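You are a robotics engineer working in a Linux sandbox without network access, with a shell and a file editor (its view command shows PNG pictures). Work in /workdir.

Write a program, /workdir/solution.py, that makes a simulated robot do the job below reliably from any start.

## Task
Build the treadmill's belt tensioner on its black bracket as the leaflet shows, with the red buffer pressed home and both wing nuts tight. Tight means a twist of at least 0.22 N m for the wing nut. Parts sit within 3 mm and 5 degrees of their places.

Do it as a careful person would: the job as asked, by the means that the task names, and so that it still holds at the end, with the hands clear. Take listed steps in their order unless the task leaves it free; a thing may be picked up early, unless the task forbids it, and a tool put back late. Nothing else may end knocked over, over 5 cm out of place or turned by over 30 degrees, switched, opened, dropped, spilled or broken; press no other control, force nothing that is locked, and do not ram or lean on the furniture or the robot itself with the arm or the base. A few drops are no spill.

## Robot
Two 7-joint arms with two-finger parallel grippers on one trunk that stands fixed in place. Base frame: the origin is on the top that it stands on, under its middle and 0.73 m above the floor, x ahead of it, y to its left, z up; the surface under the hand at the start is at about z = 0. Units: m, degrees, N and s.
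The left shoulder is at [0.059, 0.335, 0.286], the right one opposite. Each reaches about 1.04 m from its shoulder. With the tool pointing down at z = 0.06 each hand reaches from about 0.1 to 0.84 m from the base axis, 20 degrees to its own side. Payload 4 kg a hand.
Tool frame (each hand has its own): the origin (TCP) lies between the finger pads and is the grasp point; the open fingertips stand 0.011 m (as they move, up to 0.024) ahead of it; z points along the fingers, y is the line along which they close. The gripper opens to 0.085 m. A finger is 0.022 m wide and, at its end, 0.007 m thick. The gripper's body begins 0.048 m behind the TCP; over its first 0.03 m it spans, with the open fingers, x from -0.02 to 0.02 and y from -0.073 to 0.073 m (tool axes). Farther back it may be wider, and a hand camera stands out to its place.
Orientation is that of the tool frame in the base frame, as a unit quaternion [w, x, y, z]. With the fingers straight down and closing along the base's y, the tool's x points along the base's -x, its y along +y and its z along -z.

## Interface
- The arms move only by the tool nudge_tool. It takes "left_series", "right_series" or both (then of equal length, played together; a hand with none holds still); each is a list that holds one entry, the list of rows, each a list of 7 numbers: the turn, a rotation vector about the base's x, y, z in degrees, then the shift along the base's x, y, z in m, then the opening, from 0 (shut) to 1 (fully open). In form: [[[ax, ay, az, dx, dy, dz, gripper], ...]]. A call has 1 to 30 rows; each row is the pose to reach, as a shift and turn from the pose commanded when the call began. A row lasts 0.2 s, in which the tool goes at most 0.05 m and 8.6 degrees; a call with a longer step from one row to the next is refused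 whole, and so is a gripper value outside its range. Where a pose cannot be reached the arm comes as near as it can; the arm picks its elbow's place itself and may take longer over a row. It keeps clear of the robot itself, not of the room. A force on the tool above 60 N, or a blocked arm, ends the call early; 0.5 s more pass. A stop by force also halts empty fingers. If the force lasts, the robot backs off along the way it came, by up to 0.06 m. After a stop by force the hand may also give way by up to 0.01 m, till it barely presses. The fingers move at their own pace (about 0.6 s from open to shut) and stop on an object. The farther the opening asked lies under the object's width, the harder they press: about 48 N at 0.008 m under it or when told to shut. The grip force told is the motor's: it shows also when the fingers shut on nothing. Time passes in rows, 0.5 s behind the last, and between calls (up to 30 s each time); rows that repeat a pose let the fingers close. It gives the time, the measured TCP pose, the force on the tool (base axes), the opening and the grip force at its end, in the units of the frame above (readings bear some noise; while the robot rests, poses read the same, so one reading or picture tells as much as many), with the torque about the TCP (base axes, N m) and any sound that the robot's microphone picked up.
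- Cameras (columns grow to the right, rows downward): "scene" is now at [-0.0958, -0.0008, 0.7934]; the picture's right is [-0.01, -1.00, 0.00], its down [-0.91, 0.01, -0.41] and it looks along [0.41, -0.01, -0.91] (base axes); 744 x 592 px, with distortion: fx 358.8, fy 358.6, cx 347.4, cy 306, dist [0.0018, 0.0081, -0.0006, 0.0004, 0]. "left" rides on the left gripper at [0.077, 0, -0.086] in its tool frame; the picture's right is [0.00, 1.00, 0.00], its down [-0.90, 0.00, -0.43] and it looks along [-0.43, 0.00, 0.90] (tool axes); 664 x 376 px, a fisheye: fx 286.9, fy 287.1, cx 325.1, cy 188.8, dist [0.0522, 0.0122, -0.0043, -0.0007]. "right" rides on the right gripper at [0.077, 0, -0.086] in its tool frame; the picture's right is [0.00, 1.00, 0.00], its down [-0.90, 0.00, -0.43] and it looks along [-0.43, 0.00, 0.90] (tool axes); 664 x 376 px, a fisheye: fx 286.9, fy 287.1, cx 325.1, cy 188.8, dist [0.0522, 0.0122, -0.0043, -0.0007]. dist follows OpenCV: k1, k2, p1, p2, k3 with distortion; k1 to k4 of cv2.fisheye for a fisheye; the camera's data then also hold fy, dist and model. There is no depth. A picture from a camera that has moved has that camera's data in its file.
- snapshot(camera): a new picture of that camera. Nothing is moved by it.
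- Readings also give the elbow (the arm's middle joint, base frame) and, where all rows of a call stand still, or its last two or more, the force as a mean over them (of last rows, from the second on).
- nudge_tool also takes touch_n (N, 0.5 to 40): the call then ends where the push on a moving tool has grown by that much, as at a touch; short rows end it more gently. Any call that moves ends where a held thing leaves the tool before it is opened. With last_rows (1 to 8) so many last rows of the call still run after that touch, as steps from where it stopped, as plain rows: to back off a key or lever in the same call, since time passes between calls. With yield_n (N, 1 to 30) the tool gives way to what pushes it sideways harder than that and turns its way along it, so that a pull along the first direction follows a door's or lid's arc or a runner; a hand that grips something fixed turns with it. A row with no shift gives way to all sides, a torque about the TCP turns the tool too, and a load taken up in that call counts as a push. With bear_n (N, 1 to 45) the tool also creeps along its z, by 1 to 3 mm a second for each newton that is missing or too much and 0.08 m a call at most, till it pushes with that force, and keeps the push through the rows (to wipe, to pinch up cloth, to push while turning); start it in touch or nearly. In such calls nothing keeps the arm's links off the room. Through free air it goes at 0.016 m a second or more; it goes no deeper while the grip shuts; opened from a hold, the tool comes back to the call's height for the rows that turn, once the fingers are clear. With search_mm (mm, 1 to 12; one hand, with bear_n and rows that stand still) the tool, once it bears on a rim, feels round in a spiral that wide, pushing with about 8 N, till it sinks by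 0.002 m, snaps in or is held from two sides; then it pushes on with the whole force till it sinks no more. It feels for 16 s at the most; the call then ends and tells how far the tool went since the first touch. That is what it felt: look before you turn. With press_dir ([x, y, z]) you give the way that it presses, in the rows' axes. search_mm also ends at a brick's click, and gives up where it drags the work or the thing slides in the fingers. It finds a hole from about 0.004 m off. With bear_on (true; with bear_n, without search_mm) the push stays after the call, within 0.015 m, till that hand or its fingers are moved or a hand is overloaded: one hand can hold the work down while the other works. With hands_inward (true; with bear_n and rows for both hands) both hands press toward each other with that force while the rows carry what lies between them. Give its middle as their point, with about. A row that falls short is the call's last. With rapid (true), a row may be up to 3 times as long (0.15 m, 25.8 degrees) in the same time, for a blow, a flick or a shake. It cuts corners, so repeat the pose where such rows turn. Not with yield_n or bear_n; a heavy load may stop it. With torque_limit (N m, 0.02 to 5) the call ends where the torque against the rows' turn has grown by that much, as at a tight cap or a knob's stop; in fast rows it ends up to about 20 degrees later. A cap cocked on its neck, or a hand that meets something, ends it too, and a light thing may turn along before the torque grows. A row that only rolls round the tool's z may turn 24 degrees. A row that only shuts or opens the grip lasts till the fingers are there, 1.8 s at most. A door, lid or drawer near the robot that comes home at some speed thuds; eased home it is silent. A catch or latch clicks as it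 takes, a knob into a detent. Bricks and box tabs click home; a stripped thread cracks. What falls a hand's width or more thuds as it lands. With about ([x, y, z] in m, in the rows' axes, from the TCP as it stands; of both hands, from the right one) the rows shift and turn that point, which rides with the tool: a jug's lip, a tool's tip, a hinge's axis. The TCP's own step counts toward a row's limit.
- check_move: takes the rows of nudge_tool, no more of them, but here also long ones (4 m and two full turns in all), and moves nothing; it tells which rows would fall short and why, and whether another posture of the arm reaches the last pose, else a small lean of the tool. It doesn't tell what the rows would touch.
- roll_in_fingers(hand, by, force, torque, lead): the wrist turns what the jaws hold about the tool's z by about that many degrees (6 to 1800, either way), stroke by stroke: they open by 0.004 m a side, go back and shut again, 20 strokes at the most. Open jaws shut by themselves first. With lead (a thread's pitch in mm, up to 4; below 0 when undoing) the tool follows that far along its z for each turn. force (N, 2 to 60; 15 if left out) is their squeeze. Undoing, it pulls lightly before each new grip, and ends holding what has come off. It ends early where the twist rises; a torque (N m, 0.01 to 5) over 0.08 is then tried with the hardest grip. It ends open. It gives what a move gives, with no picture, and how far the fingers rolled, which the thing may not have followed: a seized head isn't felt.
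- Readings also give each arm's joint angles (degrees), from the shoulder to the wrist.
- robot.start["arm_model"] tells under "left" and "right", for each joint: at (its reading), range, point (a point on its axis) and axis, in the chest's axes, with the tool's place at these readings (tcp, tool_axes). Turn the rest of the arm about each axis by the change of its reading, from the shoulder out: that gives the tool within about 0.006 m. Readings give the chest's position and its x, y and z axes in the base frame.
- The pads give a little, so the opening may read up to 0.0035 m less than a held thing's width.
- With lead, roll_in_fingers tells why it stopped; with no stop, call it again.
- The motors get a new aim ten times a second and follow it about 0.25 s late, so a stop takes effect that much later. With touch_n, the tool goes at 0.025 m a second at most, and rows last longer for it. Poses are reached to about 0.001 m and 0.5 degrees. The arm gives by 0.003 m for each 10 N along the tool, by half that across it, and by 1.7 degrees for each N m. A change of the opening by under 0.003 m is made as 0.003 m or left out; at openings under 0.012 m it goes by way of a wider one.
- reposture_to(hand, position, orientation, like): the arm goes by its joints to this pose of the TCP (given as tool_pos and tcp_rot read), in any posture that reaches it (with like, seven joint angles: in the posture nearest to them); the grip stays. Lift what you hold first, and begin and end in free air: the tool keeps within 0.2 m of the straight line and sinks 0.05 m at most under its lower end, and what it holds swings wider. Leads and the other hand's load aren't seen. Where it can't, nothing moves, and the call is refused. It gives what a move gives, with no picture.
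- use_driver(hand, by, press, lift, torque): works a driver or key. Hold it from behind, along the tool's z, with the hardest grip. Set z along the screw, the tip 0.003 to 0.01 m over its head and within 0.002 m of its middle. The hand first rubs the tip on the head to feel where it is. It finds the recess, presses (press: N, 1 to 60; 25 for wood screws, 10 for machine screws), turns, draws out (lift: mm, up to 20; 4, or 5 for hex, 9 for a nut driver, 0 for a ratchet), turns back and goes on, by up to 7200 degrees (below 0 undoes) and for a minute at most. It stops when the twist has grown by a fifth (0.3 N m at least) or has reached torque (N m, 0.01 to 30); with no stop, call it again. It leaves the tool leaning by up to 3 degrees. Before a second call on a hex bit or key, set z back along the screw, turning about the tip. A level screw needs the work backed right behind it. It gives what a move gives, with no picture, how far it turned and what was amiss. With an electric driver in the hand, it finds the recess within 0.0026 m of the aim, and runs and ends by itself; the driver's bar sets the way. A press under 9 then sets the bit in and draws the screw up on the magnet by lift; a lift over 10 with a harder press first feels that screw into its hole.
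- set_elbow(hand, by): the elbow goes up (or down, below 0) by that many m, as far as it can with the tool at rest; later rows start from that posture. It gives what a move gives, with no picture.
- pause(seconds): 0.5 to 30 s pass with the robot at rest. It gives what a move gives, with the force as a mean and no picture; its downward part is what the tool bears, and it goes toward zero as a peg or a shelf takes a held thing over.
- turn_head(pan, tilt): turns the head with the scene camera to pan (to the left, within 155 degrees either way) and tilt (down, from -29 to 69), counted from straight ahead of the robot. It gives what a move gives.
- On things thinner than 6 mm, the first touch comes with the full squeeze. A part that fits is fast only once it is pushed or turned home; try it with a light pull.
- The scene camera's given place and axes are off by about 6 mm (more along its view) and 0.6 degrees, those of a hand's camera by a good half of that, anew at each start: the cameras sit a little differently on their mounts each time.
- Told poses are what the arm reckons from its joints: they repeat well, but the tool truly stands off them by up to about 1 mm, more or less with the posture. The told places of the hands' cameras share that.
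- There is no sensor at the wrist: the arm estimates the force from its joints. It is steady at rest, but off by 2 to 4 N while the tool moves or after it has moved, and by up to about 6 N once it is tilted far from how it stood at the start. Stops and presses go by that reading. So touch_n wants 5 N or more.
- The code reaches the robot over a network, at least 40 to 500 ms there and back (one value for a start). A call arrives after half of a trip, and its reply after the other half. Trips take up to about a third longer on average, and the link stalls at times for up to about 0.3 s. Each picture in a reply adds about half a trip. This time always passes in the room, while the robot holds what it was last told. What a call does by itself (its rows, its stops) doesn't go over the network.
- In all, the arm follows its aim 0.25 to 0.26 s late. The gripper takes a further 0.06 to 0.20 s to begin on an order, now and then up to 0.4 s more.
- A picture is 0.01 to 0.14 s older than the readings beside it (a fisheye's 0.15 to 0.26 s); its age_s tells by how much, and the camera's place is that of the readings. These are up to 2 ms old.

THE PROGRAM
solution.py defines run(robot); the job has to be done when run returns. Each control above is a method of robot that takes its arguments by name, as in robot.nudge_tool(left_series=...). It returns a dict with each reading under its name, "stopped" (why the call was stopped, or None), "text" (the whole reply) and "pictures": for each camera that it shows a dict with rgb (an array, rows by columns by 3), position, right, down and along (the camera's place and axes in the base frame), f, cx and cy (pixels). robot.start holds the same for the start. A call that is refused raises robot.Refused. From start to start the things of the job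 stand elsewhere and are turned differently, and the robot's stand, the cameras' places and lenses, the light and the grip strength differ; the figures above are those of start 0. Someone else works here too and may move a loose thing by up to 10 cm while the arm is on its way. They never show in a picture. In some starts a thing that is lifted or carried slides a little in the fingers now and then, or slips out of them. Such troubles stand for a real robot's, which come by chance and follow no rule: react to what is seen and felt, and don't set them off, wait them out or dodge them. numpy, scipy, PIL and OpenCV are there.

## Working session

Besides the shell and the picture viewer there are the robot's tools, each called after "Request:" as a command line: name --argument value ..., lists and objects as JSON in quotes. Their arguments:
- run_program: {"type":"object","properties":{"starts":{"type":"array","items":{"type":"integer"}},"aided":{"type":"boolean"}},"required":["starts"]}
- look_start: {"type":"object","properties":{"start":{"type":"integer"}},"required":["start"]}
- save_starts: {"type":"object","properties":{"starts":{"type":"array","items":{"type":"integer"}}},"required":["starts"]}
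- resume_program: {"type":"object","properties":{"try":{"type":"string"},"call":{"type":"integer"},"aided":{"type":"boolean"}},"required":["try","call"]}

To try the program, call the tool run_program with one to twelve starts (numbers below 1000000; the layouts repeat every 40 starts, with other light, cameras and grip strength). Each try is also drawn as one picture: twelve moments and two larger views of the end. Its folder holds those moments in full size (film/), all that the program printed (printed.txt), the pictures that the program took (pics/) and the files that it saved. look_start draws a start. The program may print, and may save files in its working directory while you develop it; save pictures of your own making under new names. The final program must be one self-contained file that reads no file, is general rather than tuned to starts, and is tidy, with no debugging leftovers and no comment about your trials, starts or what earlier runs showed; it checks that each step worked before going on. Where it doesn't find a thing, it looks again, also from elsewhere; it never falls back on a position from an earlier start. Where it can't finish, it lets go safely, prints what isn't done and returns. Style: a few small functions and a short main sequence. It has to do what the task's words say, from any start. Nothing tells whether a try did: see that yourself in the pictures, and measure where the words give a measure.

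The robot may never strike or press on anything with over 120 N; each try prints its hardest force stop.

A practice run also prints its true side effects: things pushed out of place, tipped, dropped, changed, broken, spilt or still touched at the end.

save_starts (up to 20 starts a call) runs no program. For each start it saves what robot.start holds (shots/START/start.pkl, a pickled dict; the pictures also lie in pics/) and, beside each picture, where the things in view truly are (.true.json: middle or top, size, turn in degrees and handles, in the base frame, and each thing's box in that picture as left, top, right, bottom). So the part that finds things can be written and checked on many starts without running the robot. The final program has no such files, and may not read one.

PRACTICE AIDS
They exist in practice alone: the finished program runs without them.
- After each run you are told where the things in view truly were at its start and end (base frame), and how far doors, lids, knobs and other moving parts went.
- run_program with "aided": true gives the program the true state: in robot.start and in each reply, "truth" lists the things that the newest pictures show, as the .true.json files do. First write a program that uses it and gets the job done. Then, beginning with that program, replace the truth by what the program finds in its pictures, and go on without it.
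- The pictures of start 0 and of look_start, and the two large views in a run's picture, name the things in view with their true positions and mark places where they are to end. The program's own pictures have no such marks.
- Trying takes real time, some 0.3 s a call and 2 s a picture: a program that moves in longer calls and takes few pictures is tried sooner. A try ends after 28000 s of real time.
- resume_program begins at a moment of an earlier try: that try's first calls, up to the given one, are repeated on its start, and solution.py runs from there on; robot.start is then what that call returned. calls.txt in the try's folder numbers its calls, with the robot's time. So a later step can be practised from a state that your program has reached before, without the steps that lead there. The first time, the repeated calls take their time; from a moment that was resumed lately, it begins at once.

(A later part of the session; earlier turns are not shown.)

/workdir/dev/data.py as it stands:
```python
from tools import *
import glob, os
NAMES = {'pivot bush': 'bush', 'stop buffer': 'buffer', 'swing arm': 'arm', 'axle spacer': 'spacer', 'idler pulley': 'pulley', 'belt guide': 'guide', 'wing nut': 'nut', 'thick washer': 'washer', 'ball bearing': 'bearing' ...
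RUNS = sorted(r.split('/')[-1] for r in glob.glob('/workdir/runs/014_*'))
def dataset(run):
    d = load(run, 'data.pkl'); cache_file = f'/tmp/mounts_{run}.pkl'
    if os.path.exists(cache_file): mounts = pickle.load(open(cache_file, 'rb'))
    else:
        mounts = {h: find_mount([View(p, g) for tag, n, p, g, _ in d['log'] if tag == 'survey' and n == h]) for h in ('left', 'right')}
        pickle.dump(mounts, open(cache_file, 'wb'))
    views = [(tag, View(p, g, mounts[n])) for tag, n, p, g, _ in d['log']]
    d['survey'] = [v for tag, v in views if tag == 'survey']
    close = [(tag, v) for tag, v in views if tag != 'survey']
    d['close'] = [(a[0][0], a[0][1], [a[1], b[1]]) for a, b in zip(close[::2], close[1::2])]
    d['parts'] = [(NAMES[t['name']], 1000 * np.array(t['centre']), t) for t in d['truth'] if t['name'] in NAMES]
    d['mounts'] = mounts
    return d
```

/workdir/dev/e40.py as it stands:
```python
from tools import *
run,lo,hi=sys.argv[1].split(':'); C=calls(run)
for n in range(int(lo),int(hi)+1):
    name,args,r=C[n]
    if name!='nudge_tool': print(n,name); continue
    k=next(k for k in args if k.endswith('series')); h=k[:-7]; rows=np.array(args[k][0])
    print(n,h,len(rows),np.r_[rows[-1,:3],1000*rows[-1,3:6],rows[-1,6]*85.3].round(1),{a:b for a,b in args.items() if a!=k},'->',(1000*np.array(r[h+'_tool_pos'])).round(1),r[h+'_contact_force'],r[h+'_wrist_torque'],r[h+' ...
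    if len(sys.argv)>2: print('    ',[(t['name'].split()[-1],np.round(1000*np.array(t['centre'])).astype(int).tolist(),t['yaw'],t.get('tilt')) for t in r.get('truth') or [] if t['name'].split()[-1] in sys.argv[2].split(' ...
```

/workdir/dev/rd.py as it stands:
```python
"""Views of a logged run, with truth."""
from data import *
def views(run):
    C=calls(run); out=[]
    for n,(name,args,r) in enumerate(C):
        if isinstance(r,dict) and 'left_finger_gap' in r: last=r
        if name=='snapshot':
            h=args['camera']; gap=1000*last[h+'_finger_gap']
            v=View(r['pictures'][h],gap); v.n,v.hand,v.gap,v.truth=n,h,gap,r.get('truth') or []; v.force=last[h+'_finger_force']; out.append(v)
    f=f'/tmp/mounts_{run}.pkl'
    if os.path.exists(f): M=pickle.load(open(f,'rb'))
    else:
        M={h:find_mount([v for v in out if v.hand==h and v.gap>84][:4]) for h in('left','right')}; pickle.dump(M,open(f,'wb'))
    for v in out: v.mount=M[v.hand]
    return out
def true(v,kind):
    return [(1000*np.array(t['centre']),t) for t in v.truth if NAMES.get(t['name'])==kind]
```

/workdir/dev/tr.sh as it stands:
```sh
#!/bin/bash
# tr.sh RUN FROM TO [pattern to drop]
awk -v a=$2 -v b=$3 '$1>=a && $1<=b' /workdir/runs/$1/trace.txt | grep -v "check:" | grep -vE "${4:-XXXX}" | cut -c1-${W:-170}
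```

Request:
run_program --starts '[229,230,231,234,235,236,237,238,212,220,232,202]' --aided true

```text
start 229: the program ran to its end; ended at 1297 s after 756 calls; force stops 0; side effects: none; picture: runs/025_start229/film.png
truly, at the start (base frame, m): pivot bush middle [0.151, 0.27, 0.011], turned 151.0 degrees; swing arm middle [0.136, 0.061, 0.04], turned -73.0 degrees; thick washer middle [0.38, 0.1, 0.019], turned -90.0 degrees; axle spacer middle [0.267, 0.115, 0.015], turned 88.0 degrees; ball bearing middle [0.22, -0.27, 0.022], turned -90.0 degrees; idler pulley middle [0.156, -0.184, 0.019], turned -178.0 degrees; ball bearing middle [0.385, -0.27, 0.022], turned -90.0 degrees; thick washer middle [0.38, -0.195, 0.019], turned -90.0 degrees; belt guide middle [0.31, -0.358, 0.04], turned 95.0 degrees; stop buffer middle [0.229, 0.28, 0.017], turned -5.0 degrees; wing nut middle [0.371, -0.04, 0.017], turned 141.0 degrees; wing nut middle [0.446, -0.093, 0.017], turned 162.0 degrees; tensioner parts board middle [0.335, -0.05, 0.011], turned -90.0 degrees; tensioner bracket middle [0.25, -0.05, 0.035], turned -90.0 degrees; tensioner leaflet middle [0.6, 0.15, 0.133], turned -90.0 degrees; peg tin middle [0.61, -0.26, 0.02], turned -90.0 degrees
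truly, at the end (base frame, m): swing arm middle [0.25, -0.042, 0.062], turned -93.0 degrees; thick washer middle [0.251, 0.006, 0.041], turned -99.0 degrees; idler pulley middle [0.248, -0.089, 0.063], turned 175.0 degrees; ball bearing middle [0.248, -0.089, 0.072], turned -38.0 degrees; thick washer middle [0.248, -0.088, 0.079], turned -62.0 degrees; belt guide middle [0.249, -0.132, 0.048], turned -91.0 degrees; stop buffer middle [0.251, -0.044, 0.029], turned -128.0 degrees; wing nut middle [0.251, 0.006, 0.053], turned -144.0 degrees; wing nut middle [0.248, -0.089, 0.092], turned -121.0 degrees; teal t-shirt middle [0.532, -0.728, 0.022], its own corners (two of the hem, then the upper outer ends) [[0.574, -0.748, 0.001], [0.539, -0.714, 0.022], [0.616, -0.795, 0.003], [0.564, -0.654, 0.001]], the middle of its top edge [0.432, -0.806, 0.004], 24% lying open; serviette middle [0.09, -0.823, 0.017], its own corners [[0.093, -0.754, 0.003], [0.021, -0.81, 0.001], [0.07, -0.959, 0.001], [0.17, -0.82, 0.001]], 34% lying open
95 buffer: the left hand was stopped on its way
694 guide: the right hand was stopped on its way

start 230: the program ran to its end; ended at 1310 s after 718 calls; force stops 0; side effects: none; picture: runs/025_start230/film.png
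truly, at the start (base frame, m): pivot bush middle [0.123, 0.202, 0.017], turned -106.0 degrees; swing arm middle [0.179, 0.096, 0.05], turned 168.0 degrees; thick washer middle [0.33, 0.1, 0.019], turned -90.0 degrees; axle spacer middle [0.11, -0.145, 0.006], turned 78.0 degrees; ball bearing middle [0.17, -0.27, 0.022], turned -90.0 degrees; idler pulley middle [0.25, -0.22, 0.023], turned -90.0 degrees; ball bearing middle [0.335, -0.27, 0.022], turned -90.0 degrees; thick washer middle [0.33, -0.195, 0.019], turned -90.0 degrees; belt guide middle [0.293, -0.329, 0.04], turned 102.0 degrees; stop buffer middle [0.223, 0.186, 0.021], turned 50.0 degrees; wing nut middle [0.362, 0.147, 0.017], turned -16.0 degrees; wing nut middle [0.291, -0.119, 0.017], turned 125.0 degrees; tensioner leaflet middle [0.55, 0.15, 0.133], turned -90.0 degrees; peg tin middle [0.56, -0.26, 0.02], turned -90.0 degrees; peg middle [0.54, -0.35, 0.008], turned -6.0 degrees; peg middle [0.545, -0.405, 0.008], turned 5.0 degrees
truly, at the end (base frame, m): swing arm middle [0.201, -0.043, 0.062], turned -92.0 degrees; thick washer middle [0.202, 0.005, 0.041], turned -90.0 degrees; idler pulley middle [0.199, -0.091, 0.063], turned -98.0 degrees; ball bearing middle [0.199, -0.09, 0.072], turned -77.0 degrees; thick washer middle [0.199, -0.09, 0.079], turned -64.0 degrees; belt guide middle [0.201, -0.133, 0.048], turned 89.0 degrees; stop buffer middle [0.201, -0.045, 0.029], turned 37.0 degrees; wing nut middle [0.199, -0.09, 0.092], turned -78.0 degrees; wing nut middle [0.202, 0.005, 0.053], turned -143.0 degrees; teal t-shirt middle [0.482, -0.728, 0.022], its own corners (two of the hem, then the upper outer ends) [[0.524, -0.748, 0.001], [0.489, -0.714, 0.022], [0.566, -0.795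, 0.003], [0.514, -0.654, 0.001]], the middle of its top edge [0.382, -0.806, 0.004], 24% lying open; serviette middle [0.04, -0.823, 0.017], its own corners [[0.043, -0.754, 0.003], [-0.029, -0.81, 0.001], [0.02, -0.959, 0.001], [0.12, -0.82, 0.001]], 34% lying open
41 bush: the bush is no longer where it was

start 231: the program ran to its end; ended at 1193 s after 694 calls; force stops 0; side effects: none; picture: runs/025_start231/film.png
truly, at the start (base frame, m): pivot bush middle [0.183, 0.033, 0.02], turned -54.0 degrees; swing arm middle [0.157, 0.126, 0.046], turned -146.0 degrees; thick washer middle [0.33, 0.05, 0.019], turned -90.0 degrees; axle spacer middle [0.079, -0.174, 0.006], turned -176.0 degrees; ball bearing middle [0.17, -0.32, 0.022], turned -90.0 degrees; idler pulley middle [0.264, -0.256, 0.023], turned -68.0 degrees; ball bearing middle [0.335, -0.32, 0.022], turned -90.0 degrees; thick washer middle [0.33, -0.245, 0.019], turned -90.0 degrees; belt guide middle [0.169, -0.401, 0.04], turned 64.0 degrees; stop buffer middle [0.104, -0.011, 0.012], turned -143.0 degrees; wing nut middle [0.416, -0.042, 0.017], turned 32.0 degrees; wing nut middle [0.306, -0.386, 0.017], turned 85.0 degrees; tensioner leaflet middle [0.55, 0.1, 0.133], turned -90.0 degrees; tensioner parts board middle [0.285, -0.1, 0.011], turned -90.0 degrees; peg middle [0.545, -0.455, 0.008], turned 5.0 degrees; teal t-shirt middle [0.482, -0.778, 0.022], its own corners (two of the hem, then the upper outer ends) [[0.524, -0.798, 0.001], [0.489, -0.764, 0.022], [0.566, -0.845, 0.003], [0.514, -0.704, 0.001]], the middle of its top edge [0.382, -0.856, 0.004], 24% lying open
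truly, at the end (base frame, m): swing arm middle [0.2, -0.094, 0.062], turned -93.0 degrees; thick washer middle [0.201, -0.047, 0.041], turned -88.0 degrees; idler pulley middle [0.197, -0.141, 0.063], turned -68.0 degrees; ball bearing middle [0.198, -0.141, 0.072], turned -38.0 degrees; thick washer middle [0.198, -0.142, 0.079], turned -55.0 degrees; belt guide middle [0.198, -0.184, 0.048], turned 89.0 degrees; stop buffer middle [0.2, -0.096, 0.029], turned 170.0 degrees; wing nut middle [0.201, -0.046, 0.053], turned -98.0 degrees; wing nut middle [0.198, -0.141, 0.092], turned -123.0 degrees; teal t-shirt middle [0.482, -0.778, 0.022], its own corners (two of the hem, then the upper outer ends) [[0.524, -0.798, 0.001], [0.489, -0.764, 0.022], [0.566, -0.845, 0.003], [0.514, -0.704, 0.001]], the middle of its top edge [0.382, -0.856, 0.004], 24% lying open

start 234: the program ran to its end; ended at 1204 s after 678 calls; force stops 0; side effects: none; picture: runs/025_start234/film.png
truly, at the start (base frame, m): pivot bush middle [0.097, 0.021, 0.011], turned -110.0 degrees; swing arm middle [0.17, 0.159, 0.045], turned 166.0 degrees; thick washer middle [0.38, 0.0, 0.019], turned -90.0 degrees; axle spacer middle [0.17, -0.114, 0.01], turned -138.0 degrees; ball bearing middle [0.22, -0.37, 0.022], turned -90.0 degrees; idler pulley middle [0.108, -0.185, 0.014], turned 162.0 degrees; ball bearing middle [0.385, -0.37, 0.022], turned -90.0 degrees; thick washer middle [0.38, -0.295, 0.019], turned -90.0 degrees; belt guide middle [0.294, -0.363, 0.04], turned -109.0 degrees; stop buffer middle [0.261, 0.037, 0.021], turned 65.0 degrees; wing nut middle [0.442, 0.017, 0.017], turned -109.0 degrees; wing nut middle [0.384, -0.156, 0.017], turned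 93.0 degrees; tensioner leaflet middle [0.604, 0.065, 0.133], turned -89.0 degrees; peg middle [0.59, -0.45, 0.008], turned -6.0 degrees; peg middle [0.595, -0.505, 0.008], turned 5.0 degrees; peg tin middle [0.61, -0.36, 0.02], turned -90.0 degrees
truly, at the end (base frame, m): pivot bush middle [0.252, -0.096, 0.028], turned -154.0 degrees; swing arm middle [0.251, -0.143, 0.062], turned -92.0 degrees; thick washer middle [0.251, -0.096, 0.041], turned -85.0 degrees; ball bearing middle [0.249, -0.191, 0.053], turned -120.0 degrees; idler pulley middle [0.25, -0.191, 0.063], turned 142.0 degrees; ball bearing middle [0.25, -0.191, 0.073], turned -49.0 degrees; thick washer middle [0.25, -0.191, 0.079], turned -75.0 degrees; belt guide middle [0.251, -0.233, 0.048], turned -90.0 degrees; stop buffer middle [0.251, -0.146, 0.029], turned 49.0 degrees; wing nut middle [0.25, -0.191, 0.092], turned -151.0 degrees; wing nut middle [0.252, -0.096, 0.053], turned -159.0 degrees; teal t-shirt middle [0.532, -0.828, 0.022], its own corners (two of the hem, then the upper outer ends) [[0.574, -0.848, 0.001], [0.539, -0.814, 0.022], [0.616, -0.895, 0.003], [0.564, -0.754, 0.001]], the middle of its top edge [0.432, -0.906, 0.004], 24% lying open

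start 235: the program ran to its end; ended at 1773 s after 916 calls; force stops 0; side effects: none; picture: runs/025_start235/film.png
truly, at the start (base frame, m): pivot bush middle [0.194, 0.222, 0.02], turned -177.0 degrees; swing arm middle [0.301, 0.357, 0.046], turned 176.0 degrees; thick washer middle [0.38, 0.2, 0.019], turned -90.0 degrees; axle spacer middle [0.22, -0.105, 0.023], turned -90.0 degrees; ball bearing middle [0.22, -0.17, 0.022], turned -90.0 degrees; idler pulley middle [0.119, -0.061, 0.014], turned -82.0 degrees; ball bearing middle [0.385, -0.17, 0.022], turned -90.0 degrees; thick washer middle [0.38, -0.095, 0.019], turned -90.0 degrees; belt guide middle [0.336, -0.187, 0.04], turned -170.0 degrees; stop buffer middle [0.158, 0.147, 0.012], turned 88.0 degrees; wing nut middle [0.462, 0.065, 0.017], turned 4.0 degrees; wing nut middle [0.353, -0.264, 0.017], turned 167.0 degrees; tensioner leaflet middle [0.6, 0.25, 0.133], turned -90.0 degrees; peg tin middle [0.61, -0.16, 0.02], turned -90.0 degrees; peg middle [0.59, -0.25, 0.008], turned -6.0 degrees; tensioner parts board middle [0.335, 0.05, 0.011], turned -90.0 degrees
truly, at the end (base frame, m): pivot bush middle [0.252, 0.104, 0.028], turned 166.0 degrees; swing arm middle [0.251, 0.057, 0.062], turned -92.0 degrees; thick washer middle [0.252, 0.104, 0.041], turned -110.0 degrees; idler pulley middle [0.249, 0.01, 0.063], turned -69.0 degrees; ball bearing middle [0.249, 0.009, 0.073], turned -155.0 degrees; thick washer middle [0.249, 0.01, 0.079], turned -110.0 degrees; belt guide middle [0.337, -0.188, 0.04], turned -169.0 degrees; stop buffer middle [0.288, 0.069, 0.027], turned -176.0 degrees; wing nut middle [0.252, 0.104, 0.053], turned -90.0 degrees;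 wing nut middle [0.165, 0.038, 0.01], turned -148.0 degrees; serviette middle [0.09, -0.723, 0.017], its own corners [[0.093, -0.654, 0.003], [0.021, -0.71, 0.001], [0.07, -0.859, 0.001], [0.17, -0.72, 0.001]], 34% lying open; teal t-shirt middle [0.532, -0.628, 0.022], its own corners (two of the hem, then the upper outer ends) [[0.574, -0.648, 0.001], [0.539, -0.614, 0.022], [0.616, -0.695, 0.003], [0.564, -0.554, 0.001]], the middle of its top edge [0.432, -0.706, 0.004], 24% lying open
116 buffer: the buffer sticks on its pin
207 arm: the arm sticks on its pin
770 nut: the wing nut is not on its thread
796 nut: no nut is to be seen
831 nut: the nut is no longer where it was
869 nut: the nut could not be taken as it lay
879 nut: the nut could not be taken as it lay
916 Not done: nut, guide

start 236: the program ran to its end; ended at 120 s after 66 calls; force stops 0; side effects: none; picture: runs/025_start236/film.png
truly, at the start (base frame, m): pivot bush middle [0.081, 0.12, 0.011], turned 22.0 degrees; swing arm middle [0.247, 0.285, 0.052], turned -77.0 degrees; thick washer middle [0.33, 0.2, 0.019], turned -90.0 degrees; axle spacer middle [0.116, -0.012, 0.006], turned -154.0 degrees; ball bearing middle [0.17, -0.17, 0.022], turned -90.0 degrees; idler pulley middle [0.25, -0.12, 0.023], turned -90.0 degrees; ball bearing middle [0.335, -0.17, 0.022], turned -90.0 degrees; thick washer middle [0.33, -0.095, 0.019], turned -90.0 degrees; belt guide middle [0.101, -0.209, 0.031], turned -20.0 degrees; stop buffer middle [0.161, 0.313, 0.021], turned -146.0 degrees; wing nut middle [0.417, 0.123, 0.017], turned 44.0 degrees; wing nut middle [0.434, -0.125, 0.017], turned 166.0 degrees; tensioner parts board middle [0.285, 0.05, 0.011], turned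 -90.0 degrees; tensioner leaflet middle [0.55, 0.25, 0.133], turned -90.0 degrees; tensioner bracket middle [0.2, 0.05, 0.035], turned -90.0 degrees; peg tin middle [0.56, -0.16, 0.02], turned -90.0 degrees
truly, at the end (base frame, m): pivot bush middle [0.001, 0.113, 0.011], turned 17.0 degrees; swing arm middle [0.247, 0.285, 0.052], turned -77.0 degrees; thick washer middle [0.33, 0.2, 0.019], turned -90.0 degrees; axle spacer middle [0.116, -0.012, 0.006], turned -154.0 degrees; ball bearing middle [0.17, -0.17, 0.022], turned -90.0 degrees; idler pulley middle [0.25, -0.12, 0.023], turned -90.0 degrees; ball bearing middle [0.335, -0.17, 0.022], turned -90.0 degrees; thick washer middle [0.33, -0.095, 0.019], turned -90.0 degrees; belt guide middle [0.101, -0.209, 0.031], turned -20.0 degrees; stop buffer middle [0.161, 0.313, 0.021], turned -146.0 degrees; wing nut middle [0.417, 0.123, 0.017], turned 44.0 degrees; wing nut middle [0.434, -0.125, 0.017], turned 166.0 degrees; teal t-shirt middle [0.482, -0.628, 0.022], its own corners (two of the hem, then the upper outer ends) [[0.524, -0.648, 0.001], [0.489, -0.614, 0.022], [0.566, -0.695, 0.003], [0.514, -0.554, 0.001]], the middle of its top edge [0.382, -0.706, 0.004], 24% lying open; serviette middle [0.04, -0.723, 0.017], its own corners [[0.043, -0.654, 0.003], [-0.029, -0.71, 0.001], [0.02, -0.859, 0.001], [0.12, -0.72, 0.001]], 34% lying open; tensioner leaflet middle [0.55, 0.25, 0.133], turned -90.0 degrees
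40 bush: the bush is no longer where it was
66 CRASH ValueError('matmul: Input operand 1 does not have enough dimensions (has 0, gufunc core with signature (n?,k),(k,m?)->(n?,m?) requires 1)')

start 237: the program ran to its end; ended at 1560 s after 734 calls; force stops 0; side effects: none; picture: runs/025_start237/film.png
truly, at the start (base frame, m): pivot bush middle [0.172, 0.12, 0.017], turned -149.0 degrees; swing arm middle [0.127, 0.021, 0.037], turned 57.0 degrees; thick washer middle [0.38, 0.0, 0.019], turned -90.0 degrees; axle spacer middle [0.163, -0.143, 0.008], turned -88.0 degrees; ball bearing middle [0.22, -0.37, 0.022], turned -90.0 degrees; idler pulley middle [0.066, -0.163, 0.014], turned -56.0 degrees; ball bearing middle [0.385, -0.37, 0.022], turned -90.0 degrees; thick washer middle [0.38, -0.295, 0.019], turned -90.0 degrees; belt guide middle [0.288, -0.375, 0.04], turned 77.0 degrees; stop buffer middle [0.235, 0.024, 0.021], turned 84.0 degrees; wing nut middle [0.466, -0.066, 0.017], turned 129.0 degrees; wing nut middle [0.469, -0.384, 0.017], turned -149.0 degrees; tensioner leaflet middle [0.605, 0.052, 0.133], turned -90.0 degrees; peg middle [0.595, -0.505, 0.008], turned 5.0 degrees; peg middle [0.59, -0.45, 0.008], turned -6.0 degrees; peg tin middle [0.61, -0.36, 0.02], turned -90.0 degrees
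truly, at the end (base frame, m): swing arm middle [0.252, -0.145, 0.062], turned -91.0 degrees; thick washer middle [0.252, -0.097, 0.041], turned -111.0 degrees; idler pulley middle [0.25, -0.193, 0.063], turned -47.0 degrees; ball bearing middle [0.251, -0.193, 0.073], turned -51.0 degrees; thick washer middle [0.251, -0.192, 0.079], turned -67.0 degrees; belt guide middle [0.252, -0.234, 0.048], turned 90.0 degrees; stop buffer middle [0.252, -0.147, 0.029], turned 68.0 degrees; wing nut middle [0.252, -0.097, 0.053], turned -156.0 degrees; wing nut middle [0.251, -0.193, 0.092], turned 103.0 degrees; teal t-shirt middle [0.532, -0.828, 0.022], its own corners (two of the hem, then the upper outer ends) [[0.574, -0.848, 0.001], [0.539, -0.814, 0.022], [0.616, -0.895, 0.003], [0.564, -0.754, 0.001]], the middle of its top edge [0.432, -0.906, 0.004], 24% lying open
570 nut: the nut is no longer where it was

start 238: the program ran to its end; ended at 1452 s after 716 calls; force stops 0; side effects: none; picture: runs/025_start238/film.png
truly, at the start (base frame, m): pivot bush middle [0.224, 0.251, 0.02], turned 113.0 degrees; swing arm middle [0.3, 0.212, 0.054], turned -90.0 degrees; thick washer middle [0.38, 0.15, 0.019], turned -90.0 degrees; axle spacer middle [0.169, 0.03, 0.006], turned 28.0 degrees; ball bearing middle [0.22, -0.22, 0.022], turned -90.0 degrees; idler pulley middle [0.153, -0.194, 0.019], turned -171.0 degrees; ball bearing middle [0.385, -0.22, 0.022], turned -90.0 degrees; thick washer middle [0.38, -0.145, 0.019], turned -90.0 degrees; belt guide middle [0.313, -0.283, 0.04], turned 38.0 degrees; stop buffer middle [0.162, 0.119, 0.012], turned -78.0 degrees; wing nut middle [0.395, 0.061, 0.017], turned -123.0 degrees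; wing nut middle [0.413, -0.303, 0.017], turned -102.0 degrees; tensioner leaflet middle [0.6, 0.2, 0.133], turned -90.0 degrees; peg tin middle [0.61, -0.21, 0.02], turned -90.0 degrees; tensioner parts board middle [0.335, 0.0, 0.011], turned -90.0 degrees; peg middle [0.59, -0.3, 0.008], turned -6.0 degrees
truly, at the end (base frame, m): swing arm middle [0.25, 0.007, 0.062], turned -92.0 degrees; thick washer middle [0.252, 0.055, 0.041], turned -89.0 degrees; idler pulley middle [0.248, -0.041, 0.063], turned -171.0 degrees; ball bearing middle [0.249, -0.041, 0.073], turned -95.0 degrees; thick washer middle [0.248, -0.041, 0.079], turned -88.0 degrees; belt guide middle [0.25, -0.083, 0.048], turned 89.0 degrees; wing nut middle [0.251, 0.054, 0.053], turned -143.0 degrees; wing nut middle [0.249, -0.041, 0.092], turned 118.0 degrees; teal t-shirt middle [0.532, -0.678, 0.022], its own corners (two of the hem, then the upper outer ends) [[0.574, -0.698, 0.001], [0.539, -0.664, 0.022], [0.616, -0.745, 0.003], [0.564, -0.604, 0.001]], the middle of its top edge [0.432, -0.756, 0.004], 24% lying open; serviette middle [0.09, -0.773, 0.017], its own corners [[0.093, -0.704, 0.003], [0.021, -0.76, 0.001], [0.07, -0.909, 0.001], [0.17, -0.77, 0.001]], 34% lying open
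542 nut: the nut is no longer where it was

start 212: the program ran to its end; ended at 1448 s after 698 calls; force stops 0; side effects: none; picture: runs/025_start212/film.png
truly, at the start (base frame, m): pivot bush middle [0.116, -0.11, 0.011], turned 110.0 degrees; swing arm middle [0.272, 0.141, 0.051], turned 107.0 degrees; thick washer middle [0.38, 0.1, 0.019], turned -90.0 degrees; axle spacer middle [0.185, 0.078, 0.015], turned 131.0 degrees; ball bearing middle [0.22, -0.27, 0.022], turned -90.0 degrees; idler pulley middle [0.044, -0.111, 0.014], turned -103.0 degrees; ball bearing middle [0.385, -0.27, 0.022], turned -90.0 degrees; thick washer middle [0.38, -0.195, 0.019], turned -90.0 degrees; belt guide middle [0.299, -0.348, 0.04], turned 126.0 degrees; stop buffer middle [0.214, 0.235, 0.021], turned 93.0 degrees; wing nut middle [0.422, -0.005, 0.017], turned -113.0 degrees; wing nut middle [0.481, -0.248, 0.017], turned 147.0 degrees; tensioner leaflet middle [0.6, 0.15, 0.133], turned -90.0 degrees; peg tin middle [0.61, -0.26, 0.02], turned -90.0 degrees; peg middle [0.59, -0.35, 0.008], turned -6.0 degrees; peg middle [0.595, -0.405, 0.008], turned 5.0 degrees
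truly, at the end (base frame, m): swing arm middle [0.25, -0.041, 0.062], turned -93.0 degrees; thick washer middle [0.251, 0.006, 0.041], turned -100.0 degrees; ball bearing middle [0.248, -0.089, 0.053], turned -80.0 degrees; idler pulley middle [0.247, -0.089, 0.063], turned -72.0 degrees; ball bearing middle [0.248, -0.088, 0.073], turned -64.0 degrees; thick washer middle [0.247, -0.089, 0.079], turned -69.0 degrees; belt guide middle [0.249, -0.132, 0.048], turned -91.0 degrees; stop buffer middle [0.251, -0.044, 0.029], turned 69.0 degrees; wing nut middle [0.252, 0.006, 0.053], turned -146.0 degrees; wing nut middle [0.247, -0.089, 0.092], turned -138.0 degrees; teal t-shirt middle [0.532, -0.728, 0.022], its own corners (two of the hem, then the upper outer ends) [[0.574, -0.748, 0.001], [0.539, -0.714, 0.022], [0.616, -0.795, 0.003], [0.564, -0.654, 0.001]], the middle of its top edge [0.432, -0.806, 0.004], 24% lying open; serviette middle [0.09, -0.823, 0.017], its own corners [[0.093, -0.754, 0.003], [0.021, -0.81, 0.001], [0.07, -0.959, 0.001], [0.17, -0.82, 0.001]], 34% lying open
311 spacer: the right hand was stopped on its way

start 220: the program ran to its end; ended at 1480 s after 789 calls; force stops 0; side effects: none; picture: runs/025_start220/film.png
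truly, at the start (base frame, m): pivot bush middle [0.143, 0.083, 0.02], turned -14.0 degrees; swing arm middle [0.268, 0.188, 0.05], turned -166.0 degrees; thick washer middle [0.33, 0.1, 0.019], turned -90.0 degrees; axle spacer middle [0.131, -0.177, 0.015], turned -73.0 degrees; ball bearing middle [0.17, -0.27, 0.022], turned -90.0 degrees; idler pulley middle [0.051, -0.122, 0.014], turned -23.0 degrees; ball bearing middle [0.335, -0.27, 0.022], turned -90.0 degrees; thick washer middle [0.33, -0.195, 0.019], turned -90.0 degrees; belt guide middle [0.189, -0.362, 0.04], turned -72.0 degrees; stop buffer middle [0.008, 0.149, 0.012], turned -20.0 degrees; wing nut middle [0.43, -0.039, 0.017], turned -87.0 degrees; wing nut middle [0.373, -0.063, 0.017], turned -88.0 degrees; tensioner leaflet middle [0.55, 0.15, 0.133], turned -90.0 degrees; peg middle [0.545, -0.405, 0.008], turned 5.0 degrees; peg middle [0.54, -0.35, 0.008], turned -6.0 degrees; teal t-shirt middle [0.482, -0.728, 0.022], its own corners (two of the hem, then the upper outer ends) [[0.524, -0.748, 0.001], [0.489, -0.714, 0.022], [0.566, -0.795, 0.003], [0.514, -0.654, 0.001]], the middle of its top edge [0.382, -0.806, 0.004], 24% lying open
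truly, at the end (base frame, m): swing arm middle [0.2, -0.043, 0.062], turned -93.0 degrees; thick washer middle [0.201, 0.005, 0.041], turned -85.0 degrees; idler pulley middle [0.197, -0.091, 0.063], turned -8.0 degrees; ball bearing middle [0.198, -0.091, 0.072], turned -49.0 degrees; thick washer middle [0.197, -0.09, 0.079], turned -59.0 degrees; belt guide middle [0.198, -0.133, 0.048], turned -91.0 degrees; stop buffer middle [0.2, -0.045, 0.029], turned -54.0 degrees; wing nut middle [0.198, -0.091, 0.092], turned 103.0 degrees; wing nut middle [0.201, 0.005, 0.053], turned -134.0 degrees; teal t-shirt middle [0.482, -0.728, 0.022], its own corners (two of the hem, then the upper outer ends) [[0.524, -0.748, 0.001], [0.489, -0.714, 0.022], [0.566, -0.795, 0.003], [0.514, -0.654, 0.001]], the middle of its top edge [0.382, -0.806, 0.004], 24% lying open; serviette middle [0.04, -0.823, 0.017], its own corners [[0.043, -0.754, 0.003], [-0.029, -0.81, 0.001], [0.02, -0.959, 0.001], [0.12, -0.82, 0.001]], 34% lying open
194 nut: the left hand was stopped on its way
240 nut: the left hand was stopped on its way

start 232: the program ran to its end; ended at 1192 s after 700 calls; force stops 0; side effects: none; picture: runs/025_start232/film.png
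truly, at the start (base frame, m): pivot bush middle [0.035, 0.246, 0.011], turned 119.0 degrees; swing arm middle [0.258, 0.279, 0.049], turned 89.0 degrees; thick washer middle [0.38, 0.2, 0.019], turned -90.0 degrees; axle spacer middle [0.169, -0.063, 0.006], turned -58.0 degrees; ball bearing middle [0.22, -0.17, 0.022], turned -90.0 degrees; idler pulley middle [0.284, -0.1, 0.023], turned 155.0 degrees; ball bearing middle [0.385, -0.17, 0.022], turned -90.0 degrees; thick washer middle [0.38, -0.095, 0.019], turned -90.0 degrees; belt guide middle [0.315, -0.267, 0.04], turned -150.0 degrees; stop buffer middle [0.151, 0.033, 0.012], turned 143.0 degrees; wing nut middle [0.315, 0.241, 0.017], turned 123.0 degrees; wing nut middle [0.474, -0.013, 0.017], turned -119.0 degrees; tensioner leaflet middle [0.609, 0.245, 0.133], turned -90.0 degrees; peg tin middle [0.61, -0.16, 0.02], turned -90.0 degrees; peg middle [0.59, -0.25, 0.008], turned -6.0 degrees; tensioner parts board middle [0.335, 0.05, 0.011], turned -90.0 degrees
truly, at the end (base frame, m): swing arm middle [0.25, 0.057, 0.062], turned -92.0 degrees; thick washer middle [0.251, 0.105, 0.041], turned -113.0 degrees; idler pulley middle [0.249, 0.01, 0.063], turned 96.0 degrees; ball bearing middle [0.249, 0.009, 0.072], turned -90.0 degrees; thick washer middle [0.249, 0.009, 0.079], turned -106.0 degrees; belt guide middle [0.249, -0.033, 0.048], turned -91.0 degrees; stop buffer middle [0.251, 0.054, 0.029], turned 126.0 degrees; wing nut middle [0.252, 0.104, 0.053], turned -76.0 degrees; wing nut middle [0.249, 0.009, 0.092], turned -121.0 degrees; serviette middle [0.09, -0.723, 0.017], its own corners [[0.093, -0.654, 0.003], [0.021, -0.71, 0.001], [0.07, -0.859, 0.001], [0.17, -0.72, 0.001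]], 34% lying open; teal t-shirt middle [0.532, -0.628, 0.022], its own corners (two of the hem, then the upper outer ends) [[0.574, -0.648, 0.001], [0.539, -0.614, 0.022], [0.616, -0.695, 0.003], [0.564, -0.554, 0.001]], the middle of its top edge [0.432, -0.706, 0.004], 24% lying open

start 202: the program ran to its end; ended at 1388 s after 823 calls; force stops 0; side effects: none; picture: runs/025_start202/film.png
truly, at the start (base frame, m): pivot bush middle [0.122, 0.01, 0.011], turned -103.0 degrees; swing arm middle [0.302, 0.349, 0.046], turned -144.0 degrees; thick washer middle [0.38, 0.2, 0.019], turned -90.0 degrees; axle spacer middle [0.243, -0.11, 0.015], turned -101.0 degrees; ball bearing middle [0.22, -0.17, 0.022], turned -90.0 degrees; idler pulley middle [0.099, -0.138, 0.014], turned 43.0 degrees; ball bearing middle [0.385, -0.17, 0.022], turned -90.0 degrees; thick washer middle [0.38, -0.095, 0.019], turned -90.0 degrees; belt guide middle [0.133, -0.242, 0.009], turned 35.0 degrees; stop buffer middle [0.171, 0.284, 0.016], turned -107.0 degrees; wing nut middle [0.37, 0.095, 0.019], turned -90.0 degrees; wing nut middle [0.419, -0.023, 0.017], turned 178.0 degrees; tensioner leaflet middle [0.6, 0.25, 0.133], turned -90.0 degrees; peg tin middle [0.61, -0.16, 0.02], turned -90.0 degrees; tensioner parts board middle [0.335, 0.05, 0.011], turned -90.0 degrees; peg middle [0.59, -0.25, 0.008], turned -6.0 degrees
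truly, at the end (base frame, m): swing arm middle [0.251, 0.056, 0.062], turned -91.0 degrees; thick washer middle [0.252, 0.104, 0.041], turned -113.0 degrees; idler pulley middle [0.25, 0.009, 0.063], turned 64.0 degrees; ball bearing middle [0.25, 0.008, 0.072], turned -91.0 degrees; thick washer middle [0.251, 0.009, 0.079], turned -93.0 degrees; belt guide middle [0.252, -0.034, 0.048], turned -89.0 degrees; stop buffer middle [0.252, 0.054, 0.029], turned 5.0 degrees; wing nut middle [0.252, 0.104, 0.053], turned -69.0 degrees; wing nut middle [0.25, 0.009, 0.092], turned -119.0 degrees; serviette middle [0.09, -0.723, 0.017], its own corners [[0.093, -0.654, 0.003], [0.021, -0.71, 0.001], [0.07, -0.859, 0.001], [0.17, -0.72, 0.001]], 34% lying open; teal t-shirt middle [0.532, -0.628, 0.022], its own corners (two of the hem, then the upper outer ends) [[0.574, -0.648, 0.001], [0.539, -0.614, 0.022], [0.616, -0.695, 0.003], [0.564, -0.554, 0.001]], the middle of its top edge [0.432, -0.706, 0.004], 24% lying open
367 bearing: the left hand was stopped on its way
```

```bash
cd /workdir
tail -22 runs/025_start236/trace.txt | cut -c1-170; W=135 dev/tr.sh 025_start235 66 135
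```

```text
         ~~~~~~~~~^^^^^^^
  File "solution.py", line 1586, in run
    if not install(job, step):
           ~~~~~~~^^^^^^^^^^^
  File "solution.py", line 1567, in install
    job.survey()
    ~~~~~~~~~~^^
  File "solution.py", line 1161, in survey
    self.loose = overview.find_parts(kinds, [(TRUNK, np.eye(4)), *self.fitted], (PLATE, self.board))
                 ~~~~~~~~~~~~~~~~~~~^^^^^^^^^^^^^^^^^^^^^^^^^^^^^^^^^^^^^^^^^^^^^^^^^^^^^^^^^^^^^^^^
  File "solution.py", line 918, in find_parts
    found = self.find(kind, kinds.count(kind), things + parts + [plate] * is_grey, 0.5)
  File "solution.py", line 907, in find
    T, quality = fit_lying(kind, place, self.best_views(place, things))
                 ~~~~~~~~~^^^^^^^^^^^^^^^^^^^^^^^^^^^^^^^^^^^^^^^^^^^^^
  File "solution.py", line 812, in fit_lying
    square = refine(shape, turned(shape, T, swing(T[:3, axis] * T[2, axis], UP)), views, LEVEL, (2, 2, 1.5, 1.5))
  File "solution.py", line 403, in refine
    step = np.linalg.solve(weighted @ slopes + stiffness, weighted @ offsets - stiffness @ moved)
                                                          ~~~~~~~~~^~~~~~~~~
ValueError: matmul: Input operand 1 does not have enough dimensions (has 0, gufunc core with signature (n?,k),(k,m?)->(n?,m?) requires 1)
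66 119s end real 479.60 cpu 95.57
68 149s FITTED bush
68 149s fetch buffer
73 155s inspect right buffer <158.6,146.3,0.0 -0.0,-0.0,-14.7> <157.9,149.4,-0.0 0.0,-0.0,24.6> 0.79
75 162s plan right 5.47 16 lean 0.00 then 0.01 <251.6,57.3,16.6 0.0,-0.0,0.1>
76 162s before grip 0.9,0.7,-0.0 0.72
78 165s down 0.1,-0.3,-0.7 -0.3,-1.5,0.2
79 167s grip 12.50 0.2,-1.3,1.2 True 0.2,-0.2,0.0
92 181s held buffer <0.5,0.7,-0.1 -0.0,0.1,-0.0> 0.33 <-2.6,-3.7,-3.7 2.5,-0.9,-0.1> 0.46 <-2.6,-3.7,-3.7 2.5,-0.9,-0.1> 0.39
92 181s base <0.1,0.8,-0.9 -0.0,-0.0,-0.5> 0.69
94 187s peck 0.0,0.0 -0.1,0.1,19.6 0.7,-0.1,1.3 15.50 18.50
96 190s peck 0.9,0.0 0.7,0.5,19.0 0.7,-1.0,1.1 15.50 18.50
98 193s peck 0.5,0.8 0.9,1.2,18.9 0.5,-1.4,1.4 14.90 18.50
100 196s peck -0.4,0.8 -0.8,0.8,18.8 0.2,-2.1,1.1 14.90 18.50
102 200s peck -0.9,0.0 -1.1,-0.4,18.5 1.3,-1.3,1.3 14.90 18.50
103 202s push -0.3,0.5,18.2 1.5,-0.7,1.6 14.90
108 213s press 1.50 4.28 -0.4,-1.7,1.5 0.00 
109 214s press 11.30 4.08 -1.9,-4.5,11.3 0.00 
110 216s press 22.30 3.88 -3.3,-7.4,22.3 0.00 
111 218s press 32.90 3.68 -5.0,-10.8,32.9 0.00 
112 220s press 40.30 3.58 -5.2,-10.8,40.3 0.00 
116 226s ! buffer: the buffer sticks on its pin
121 242s press 9.90 0.68 -1.6,-3.6,9.9 0.00 
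122 244s press 20.60 0.68 -3.1,-6.5,20.6 0.00 
123 245s press 31.40 0.58 -4.3,-9.3,31.4 0.00 
124 247s press 42.70 0.58 -5.7,-12.1,42.7 0.00 
125 249s press 46.90 0.58 -6.1,-12.9,46.9 0.00 
129 256s FITTED buffer
129 256s fetch arm
```

```bash
cd /workdir && export OMP_NUM_THREADS=1 && dev/py e40.py 025_start235:79:130 buffer | awk 'NR%1==0' | grep -v "check_move" | sed -E 's/\[[-0-9., ]+\] *(snap|thud|click|stopped.*)? *$/\1/' | awk '/^[0-9]+ (left|right)/{l=$0; getline t; print substr(l,1,135) " " t; next}' | sed -E 's/ +/ /g' | cut -c1-200 | awk 'NR<=3 || NR>=6'; cat dev/e25.py
```

```text
79 right 3 [-0. 0. 0. 0. 0. 0. 10.7] {} -> [158.9 149.9 33.7] [0.2, -1.3, 1.2] [0.28, -0.07, 0.12] 0.0125 [('buffer', [158, 147, 12], 90.0, 0)]
80 right 3 [-0. 0. 0. 0. 0. 25. 10.7] {} -> [159.1 150. 58.8] [2.0, -0.9, -1.4] [0.0, 0.25, -0.2] 0.0125 [('buffer', [158, 147, 37], 90.0, 0)]
82 right 9 [ 0. -0. -18.7 136.2 -117.8 64.1 10.7] {} -> [295. 32.1 122.8] [0.8, -1.5, 0.0] [0.15, 0.1, 0.18] 0.0125 [('buffer', [293, 30, 101], 71.0, 0)]
91 right 6 [ -0. 0. 0. 43.3 -24.9 -25. 10.7] {} -> [251.7 56.7 97.2] [0.3, -0.2, -0.7] [0.12, -0.08, 0.14] 0.0125 [('buffer', [250, 54, 75], 71.0, 0)]
93 right 4 [ -2.5 0.9 -0.4 3.5 5.1 -21. 10.7] {} -> [255.1 62.4 76.6] [0.9, -0.5, -0.3] [0.14, 0.08, 0.03] 0.0149 [('buffer', [253, 59, 55], 71.0, 3)]
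94 right 13 [ 0. 0. 0. 0. 0. -24.5 10.7] {'touch_n': 7} -> [255. 62.5 72.4] [0.7, -0.1, 1.3] [0.09, 0.0, 0.13] 0.0155 [('buffer', [253, 59, 50], 71.0, 3)]
95 right 2 [ 0. 0. 0. 0.9 0. 2.5 10.7] {} -> [255.7 62.4 74.9] [1.3, -0.4, 0.8] [0.18, 0.12, 0.05] 0.0155 [('buffer', [253, 59, 53], 71.0, 3)]
96 right 12 [ 0. 0. 0. 0. 0. -23.1 10.7] {'touch_n': 7} -> [255.8 62.9 71.8] [0.7, -1.0, 1.1] [0.13, 0.03, 0.02] 0.015 [('buffer', [253, 59, 50], 75.0, 7)]
97 right 2 [ 0. 0. 0. -0.4 0.8 2.5 10.7] {} -> [256. 63.1 74.4] [0.9, -1.3, 0.3] [0.24, 0.05, -0.02] 0.0155 [('buffer', [253, 59, 53], 75.0, 7)]
98 right 12 [ 0. 0. 0. 0. 0. -22.5 10.7] {'touch_n': 7} -> [256. 63.6 71.7] [0.5, -1.4, 1.4] [0.27, 0.07, 0.2] 0.0149 [('buffer', [254, 60, 50], 81.0, 8)]
99 right 2 [ 0. 0. 0. -0.9 0. 2.5 10.7] {} -> [254.2 63.3 73.5] [0.1, -2.3, 0.4] [0.47, -0.12, 0.08] 0.0149 [('buffer', [252, 60, 52], 81.0, 8)]
100 right 12 [ 0. 0. 0. 0. 0. -22.4 10.7] {'touch_n': 7} -> [254.3 63.2 71.6] [0.2, -2.1, 1.1] [0.47, -0.12, 0.08] 0.0 [('buffer', [252, 60, 50], 81.0, 8)]
101 right 2 [ 0. 0. 0. -0.5 -0.8 2.5 10.7] {} -> [253.9 62. 73.4] [0.8, -1.4, 0.5] [0.34, 0.05, -0.01] 0.0149 [('buffer', [252, 58, 52], 81.0, 8)]
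102 right 12 [ 0. 0. 0. 0. 0. -22.3 10.7] {'touch_n': 7} -> [254. 62. 71.3] [1.3, -1.3, 1.3] [0.28, 0.19, 0.12] 0.01 [('buffer', [252, 58, 50], 81.0, 8)]
103 right 10 [ 0. 0. 0. 0. 0. -14. 10.7] {'touch_n': np.float64(26.0)} -> [254.8 62.9 71. ] [1.5, -0.7, 1.6] [0.15, 0 [('buffer', [252, 59, 50], 81.0, 11)]
104 right 2 [ 0. 0. 0. 0. 0. 0. 30.] {} -> [253.8 62.1 70.8] [1.7, -1.2, 0.5] [0.2, 0.31, 0.04] 0.03 [('buffer', [261, 72, 27], -177.0, 107)]
105 right 3 [ 0. 0. 0. 0. 0. 38.3 30. ] {} -> [253.9 62.9 109. ] [0.6, -0.5, -1.0] [0.13, -0.01, -0.11] 0.03 [('buffer', [261, 72, 27], -177.0, 107)]
106 right 3 [ 2.5 -0.9 -0. -2.3 -5.3 -16.7 30. ] {} -> [251.7 57.4 93. ] [1.4, -1.1, -1.4] [0.13, 0.09, 0.08] 0.03 [('buffer', [261, 72, 27], -177.0, 107)]
107 right 2 [0. 0. 0. 0. 0. 0. 0.] {} -> [251.5 57.2 92.1] [1.0, -1.5, -0.6] [0.15, 0.04, 0.19] 0.0 [('buffer', [261, 72, 27], -177.0, 107)]
108 right 18 [ 0. 0. 0. 0. 0. -34.5 0. ] {'touch_n': 9} -> [251.5 56.9 66.4] [-0.4, -1.7, 1.5] [0.06, -0.17, 0.14] 0. [('buffer', [261, 72, 27], -177.0, 107)]
109 right 4 [ 0. 0. 0. 0. 0. -5. 0.] {} -> [251.5 56.8 66.2] [-1.9, -4.5, 11.3] [0.06, -0.2, 0.14] 0.0 [('buffer', [261, 72, 27], -177.0, 107)]
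110 right 4 [ 0. 0. 0. 0. 0. -5. 0.] {} -> [251.6 57.1 66. ] [-3.3, -7.4, 22.3] [0.02, -0.19, 0.13] 0.0 [('buffer', [261, 72, 27], -177.0, 107)]
111 right 4 [ 0. 0. 0. 0. 0. -5. 0.] {} -> [251.9 57.3 65.8] [-5.0, -10.8, 32.9] [0.06, -0.24, 0.12] 0.0 [('buffer', [261, 73, 27], -177.0, 107)]
112 right 4 [ 0. 0. 0. 0. 0. -5. 0.] {} -> [252.1 57.6 65.7] [-5.2, -10.8, 40.3] [0.16, -0.24, 0.12] 0.0 [('buffer', [261, 73, 27], -177.0, 107)]
113 right 3 [ 0. 0. 0. 0. 0. -3.2 0. ] {} -> [252.2 58.2 65.7] [-6.3, -13.1, 49.0] [0.15, -0.25, 0.12] 0.0 [('buffer', [262, 74, 27], -177.0, 107)]
114 right 9 [ 0. 0. 0. 0. 0. 25.5 0. ] {} -> [251.7 57.5 68.3] [-1.1, -0.5, 0.0] [0.06, -0.27, -0.02] 0.0 [('buffer', [262, 74, 27], -177.0, 107)]
115 right 2 [ 0. 0. 0. 0. 0. 0. 14.] {} -> [251.6 57.4 68.2] [-0.8, -0.6, 0.2] [0.08, -0.22, -0.02] 0.0139 [('buffer', [262, 74, 27], -177.0, 107)]
116 right 1 [ 0. 0. 0. 0. 0. 8. 14.] {} -> [251.4 56.7 76.5] [-0.7, -0.8, 1.2] [0.02, -0.1, -0.08] 0.0139 [('buffer', [262, 74, 27], -177.0, 107)]
118 right 18 [-0. 0. 90. 0. 0. 1. 14.] {} -> [251.7 56.8 77.8] [-0.6, -0.3, -0.9] [0.13, -0.18, 0.13] 0.0139 [('buffer', [262, 74, 27], -177.0, 107)]
119 right 2 [0. 0. 0. 0. 0. 0. 0.] {} -> [251.7 56.8 77.7] [-0.6, -0.4, -0.7] [0.13, -0.18, 0.14] 0.0 [('buffer', [262, 74, 27], -177.0, 107)]
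120 right 10 [ 0. 0. 0. 0. 0. -19.6 0. ] {'touch_n': 9} -> [251.9 56.4 62.9] [-0.8, -1.2, 1.3] [0.2, -0.17, 0.05] 0.0 [('buffer', [262, 74, 27], -177.0, 107)]
121 right 24 [ 0. 0. 0. 0. 0. -4. 0.] {} -> [252. 56.7 62.8] [-1.6, -3.6, 9.9] [0.15, -0.11, 0.06] 0.0 [('buffer', [262, 74, 27], -177.0, 107)]
122 right 4 [ 0. 0. 0. 0. 0. -5. 0.] {} -> [252. 56.8 62.8] [-3.1, -6.5, 20.6] [0.08, -0.09, 0.05] 0.0 [('buffer', [262, 74, 27], -177.0, 107)]
123 right 4 [ 0. 0. 0. 0. 0. -5. 0.] {} -> [252. 56.9 62.7] [-4.3, -9.3, 31.4] [0.04, -0.05, 0.06] 0.0 [('buffer', [262, 75, 27], -177.0, 107)]
124 right 4 [ 0. 0. 0. 0. 0. -5. 0.] {} -> [252. 56.9 62.7] [-5.7, -12.1, 42.7] [-0.01, -0.03, 0.05] 0.0 [('buffer', [262, 75, 27], -177.0, 107)]
125 right 3 [ 0. 0. 0. 0. 0. -2.5 0. ] {} -> [252. 57. 62.7] [-6.1, -12.9, 46.9] [-0.08, -0.01, 0.06] 0.0 [('buffer', [262, 75, 27], -177.0, 107)]
126 right 2 [ 0. 0. 0. 0. 0. -1.2 0. ] {} -> [252.1 57.2 62.7] [-6.4, -13.7, 49.3] [-0.08, -0.01, 0.04] 0.0 [('buffer', [262, 75, 27], -177.0, 107)]
127 right 9 [ 0. 0. 0. 0. 0. 25.6 0. ] {} -> [251.7 57. 66. ] [-0.5, -1.5, 0.1] [0.25, -0.14, -0.08] 0.0 [('buffer', [262, 75, 27], -177.0, 107)]
128 right 2 [ 0. 0. 0. 0. 0. 0. 14.] {} -> [251.8 56.8 65.7] [0.1, -1.4, 0.0] [0.21, -0.06, -0.07] 0.0139 [('buffer', [262, 75, 27], -177.0, 107)]
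129 right 1 [ 0. 0. 0. 0. 0. 8. 14.] {} -> [251.5 56.6 73.9] [0.3, -0.9, -0.8] [0.08, 0.04, -0.12] 0.0139 [('buffer', [262, 75, 27], -177.0, 107)]
from rd import *
ims=[]
for a in sys.argv[2:]:
    run,ns=a.split(':'); V=views(run)
    for n in map(int,ns.split(',')):
        v=min(V,key=lambda v:abs(v.n-n))
        ts=true(v,sys.argv[1])
        if not ts: print('not in view',v.n); continue
        t=min(ts,key=lambda t:norm(t[0]-v.tool[:3,3]))
        print(run,v.n,t[0],{k:t[1][k] for k in t[1] if k not in('name','centre','box')})
        ims.append(overlay(v,[],t[0],half=85,s=2,text=f'{run[-2:]} {v.n}'))
grid(ims,4)
```

```bash
cd /workdir && cat dev/rd.py dev/e34.py | cut -c1-220
```

```text
"""Views of a logged run, with truth."""
from data import *
def views(run):
    C=calls(run); out=[]
    for n,(name,args,r) in enumerate(C):
        if isinstance(r,dict) and 'left_finger_gap' in r: last=r
        if name=='snapshot':
            h=args['camera']; gap=1000*last[h+'_finger_gap']
            v=View(r['pictures'][h],gap); v.n,v.hand,v.gap,v.truth=n,h,gap,r.get('truth') or []; v.force=last[h+'_finger_force']; out.append(v)
    f=f'/tmp/mounts_{run}.pkl'
    if os.path.exists(f): M=pickle.load(open(f,'rb'))
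    else:
        M={h:find_mount([v for v in out if v.hand==h and v.gap>84][:4]) for h in('left','right')}; pickle.dump(M,open(f,'wb'))
    for v in out: v.mount=M[v.hand]
    return out
def true(v,kind):
    return [(1000*np.array(t['centre']),t) for t in v.truth if NAMES.get(t['name'])==kind]
"""Aiming error at the first peck, against truth."""
from rd import *
import glob
from collections import defaultdict
D=defaultdict(list)
def tr(r,kind,near):
    ts=[1000*np.array(t['centre']) for t in r.get('truth') or [] if NAMES.get(t['name'])==kind]
    ts=[t for t in ts if norm(t-near)<12]
    return min(ts,key=lambda t:norm(t-near)) if ts else None
for f in sorted(glob.glob(f'/workdir/runs/{sys.argv[1]}*/trace.pkl')):
    run=f.split('/')[-2]; C=calls(run); Tr=calls(run,'trace'); k=0; first=None
    for i,(n,a,m) in enumerate(Tr):
        if a[0]=='plan': hand=a[1]
        if a[0]=='held': held=(n,a,m)
        if a[0]=='peck' and first is None: first=(n,hand,held)
        if a[0]=='FITTED':
            kind=a[1]; pn,h,(hn,ha,hm)=first; first=None; k+=1
            def tool(r): return pose(np.multiply(r[h+'_tool_pos'],1000),Rotation.from_quat(np.roll(r[h+'_tcp_rot'],-1)).as_rotvec(degrees=True))
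            r=C[pn-1][2]; T=tool(r); G=hm['grip']@ha[2]; est=apply(T@G,SHAPES[kind].middle); p=tr(r,kind,est)
            nx=next((m for _,b,m in Tr[i:] if b[0]=='fetch'),None)
            if p is None or nx is None: continue
            seat=apply(nx['fitted'][-1][1],SHAPES[kind].middle)
            q=next((x for x in (tr(C[j][2],kind,seat) for j in range(n-8,n+1)[::-1] if isinstance(C[j][2],dict)) if x is not None),None)
            if q is None: continue
            R=T[:3,:3]; D[k,kind].append(np.r_[((p-q)*(1,1,0))@R,(est-p)@R,(seat-q)@R,heading(R[:,0]),h=='left'])
for k in D:
    A=np.array(D[k]); print(k,len(A),'aim',A[:,:2].mean(0),A[:,:2].std(0),'held',A[:,3:6].mean(0),A[:,3:6].std(0),'seat',A[:,6:9].mean(0),A[:,6:8].std(0))
print(np.array(D[3,'arm'])[:,[0,1,3,4,5,6,7,9,10]].round(1))
```

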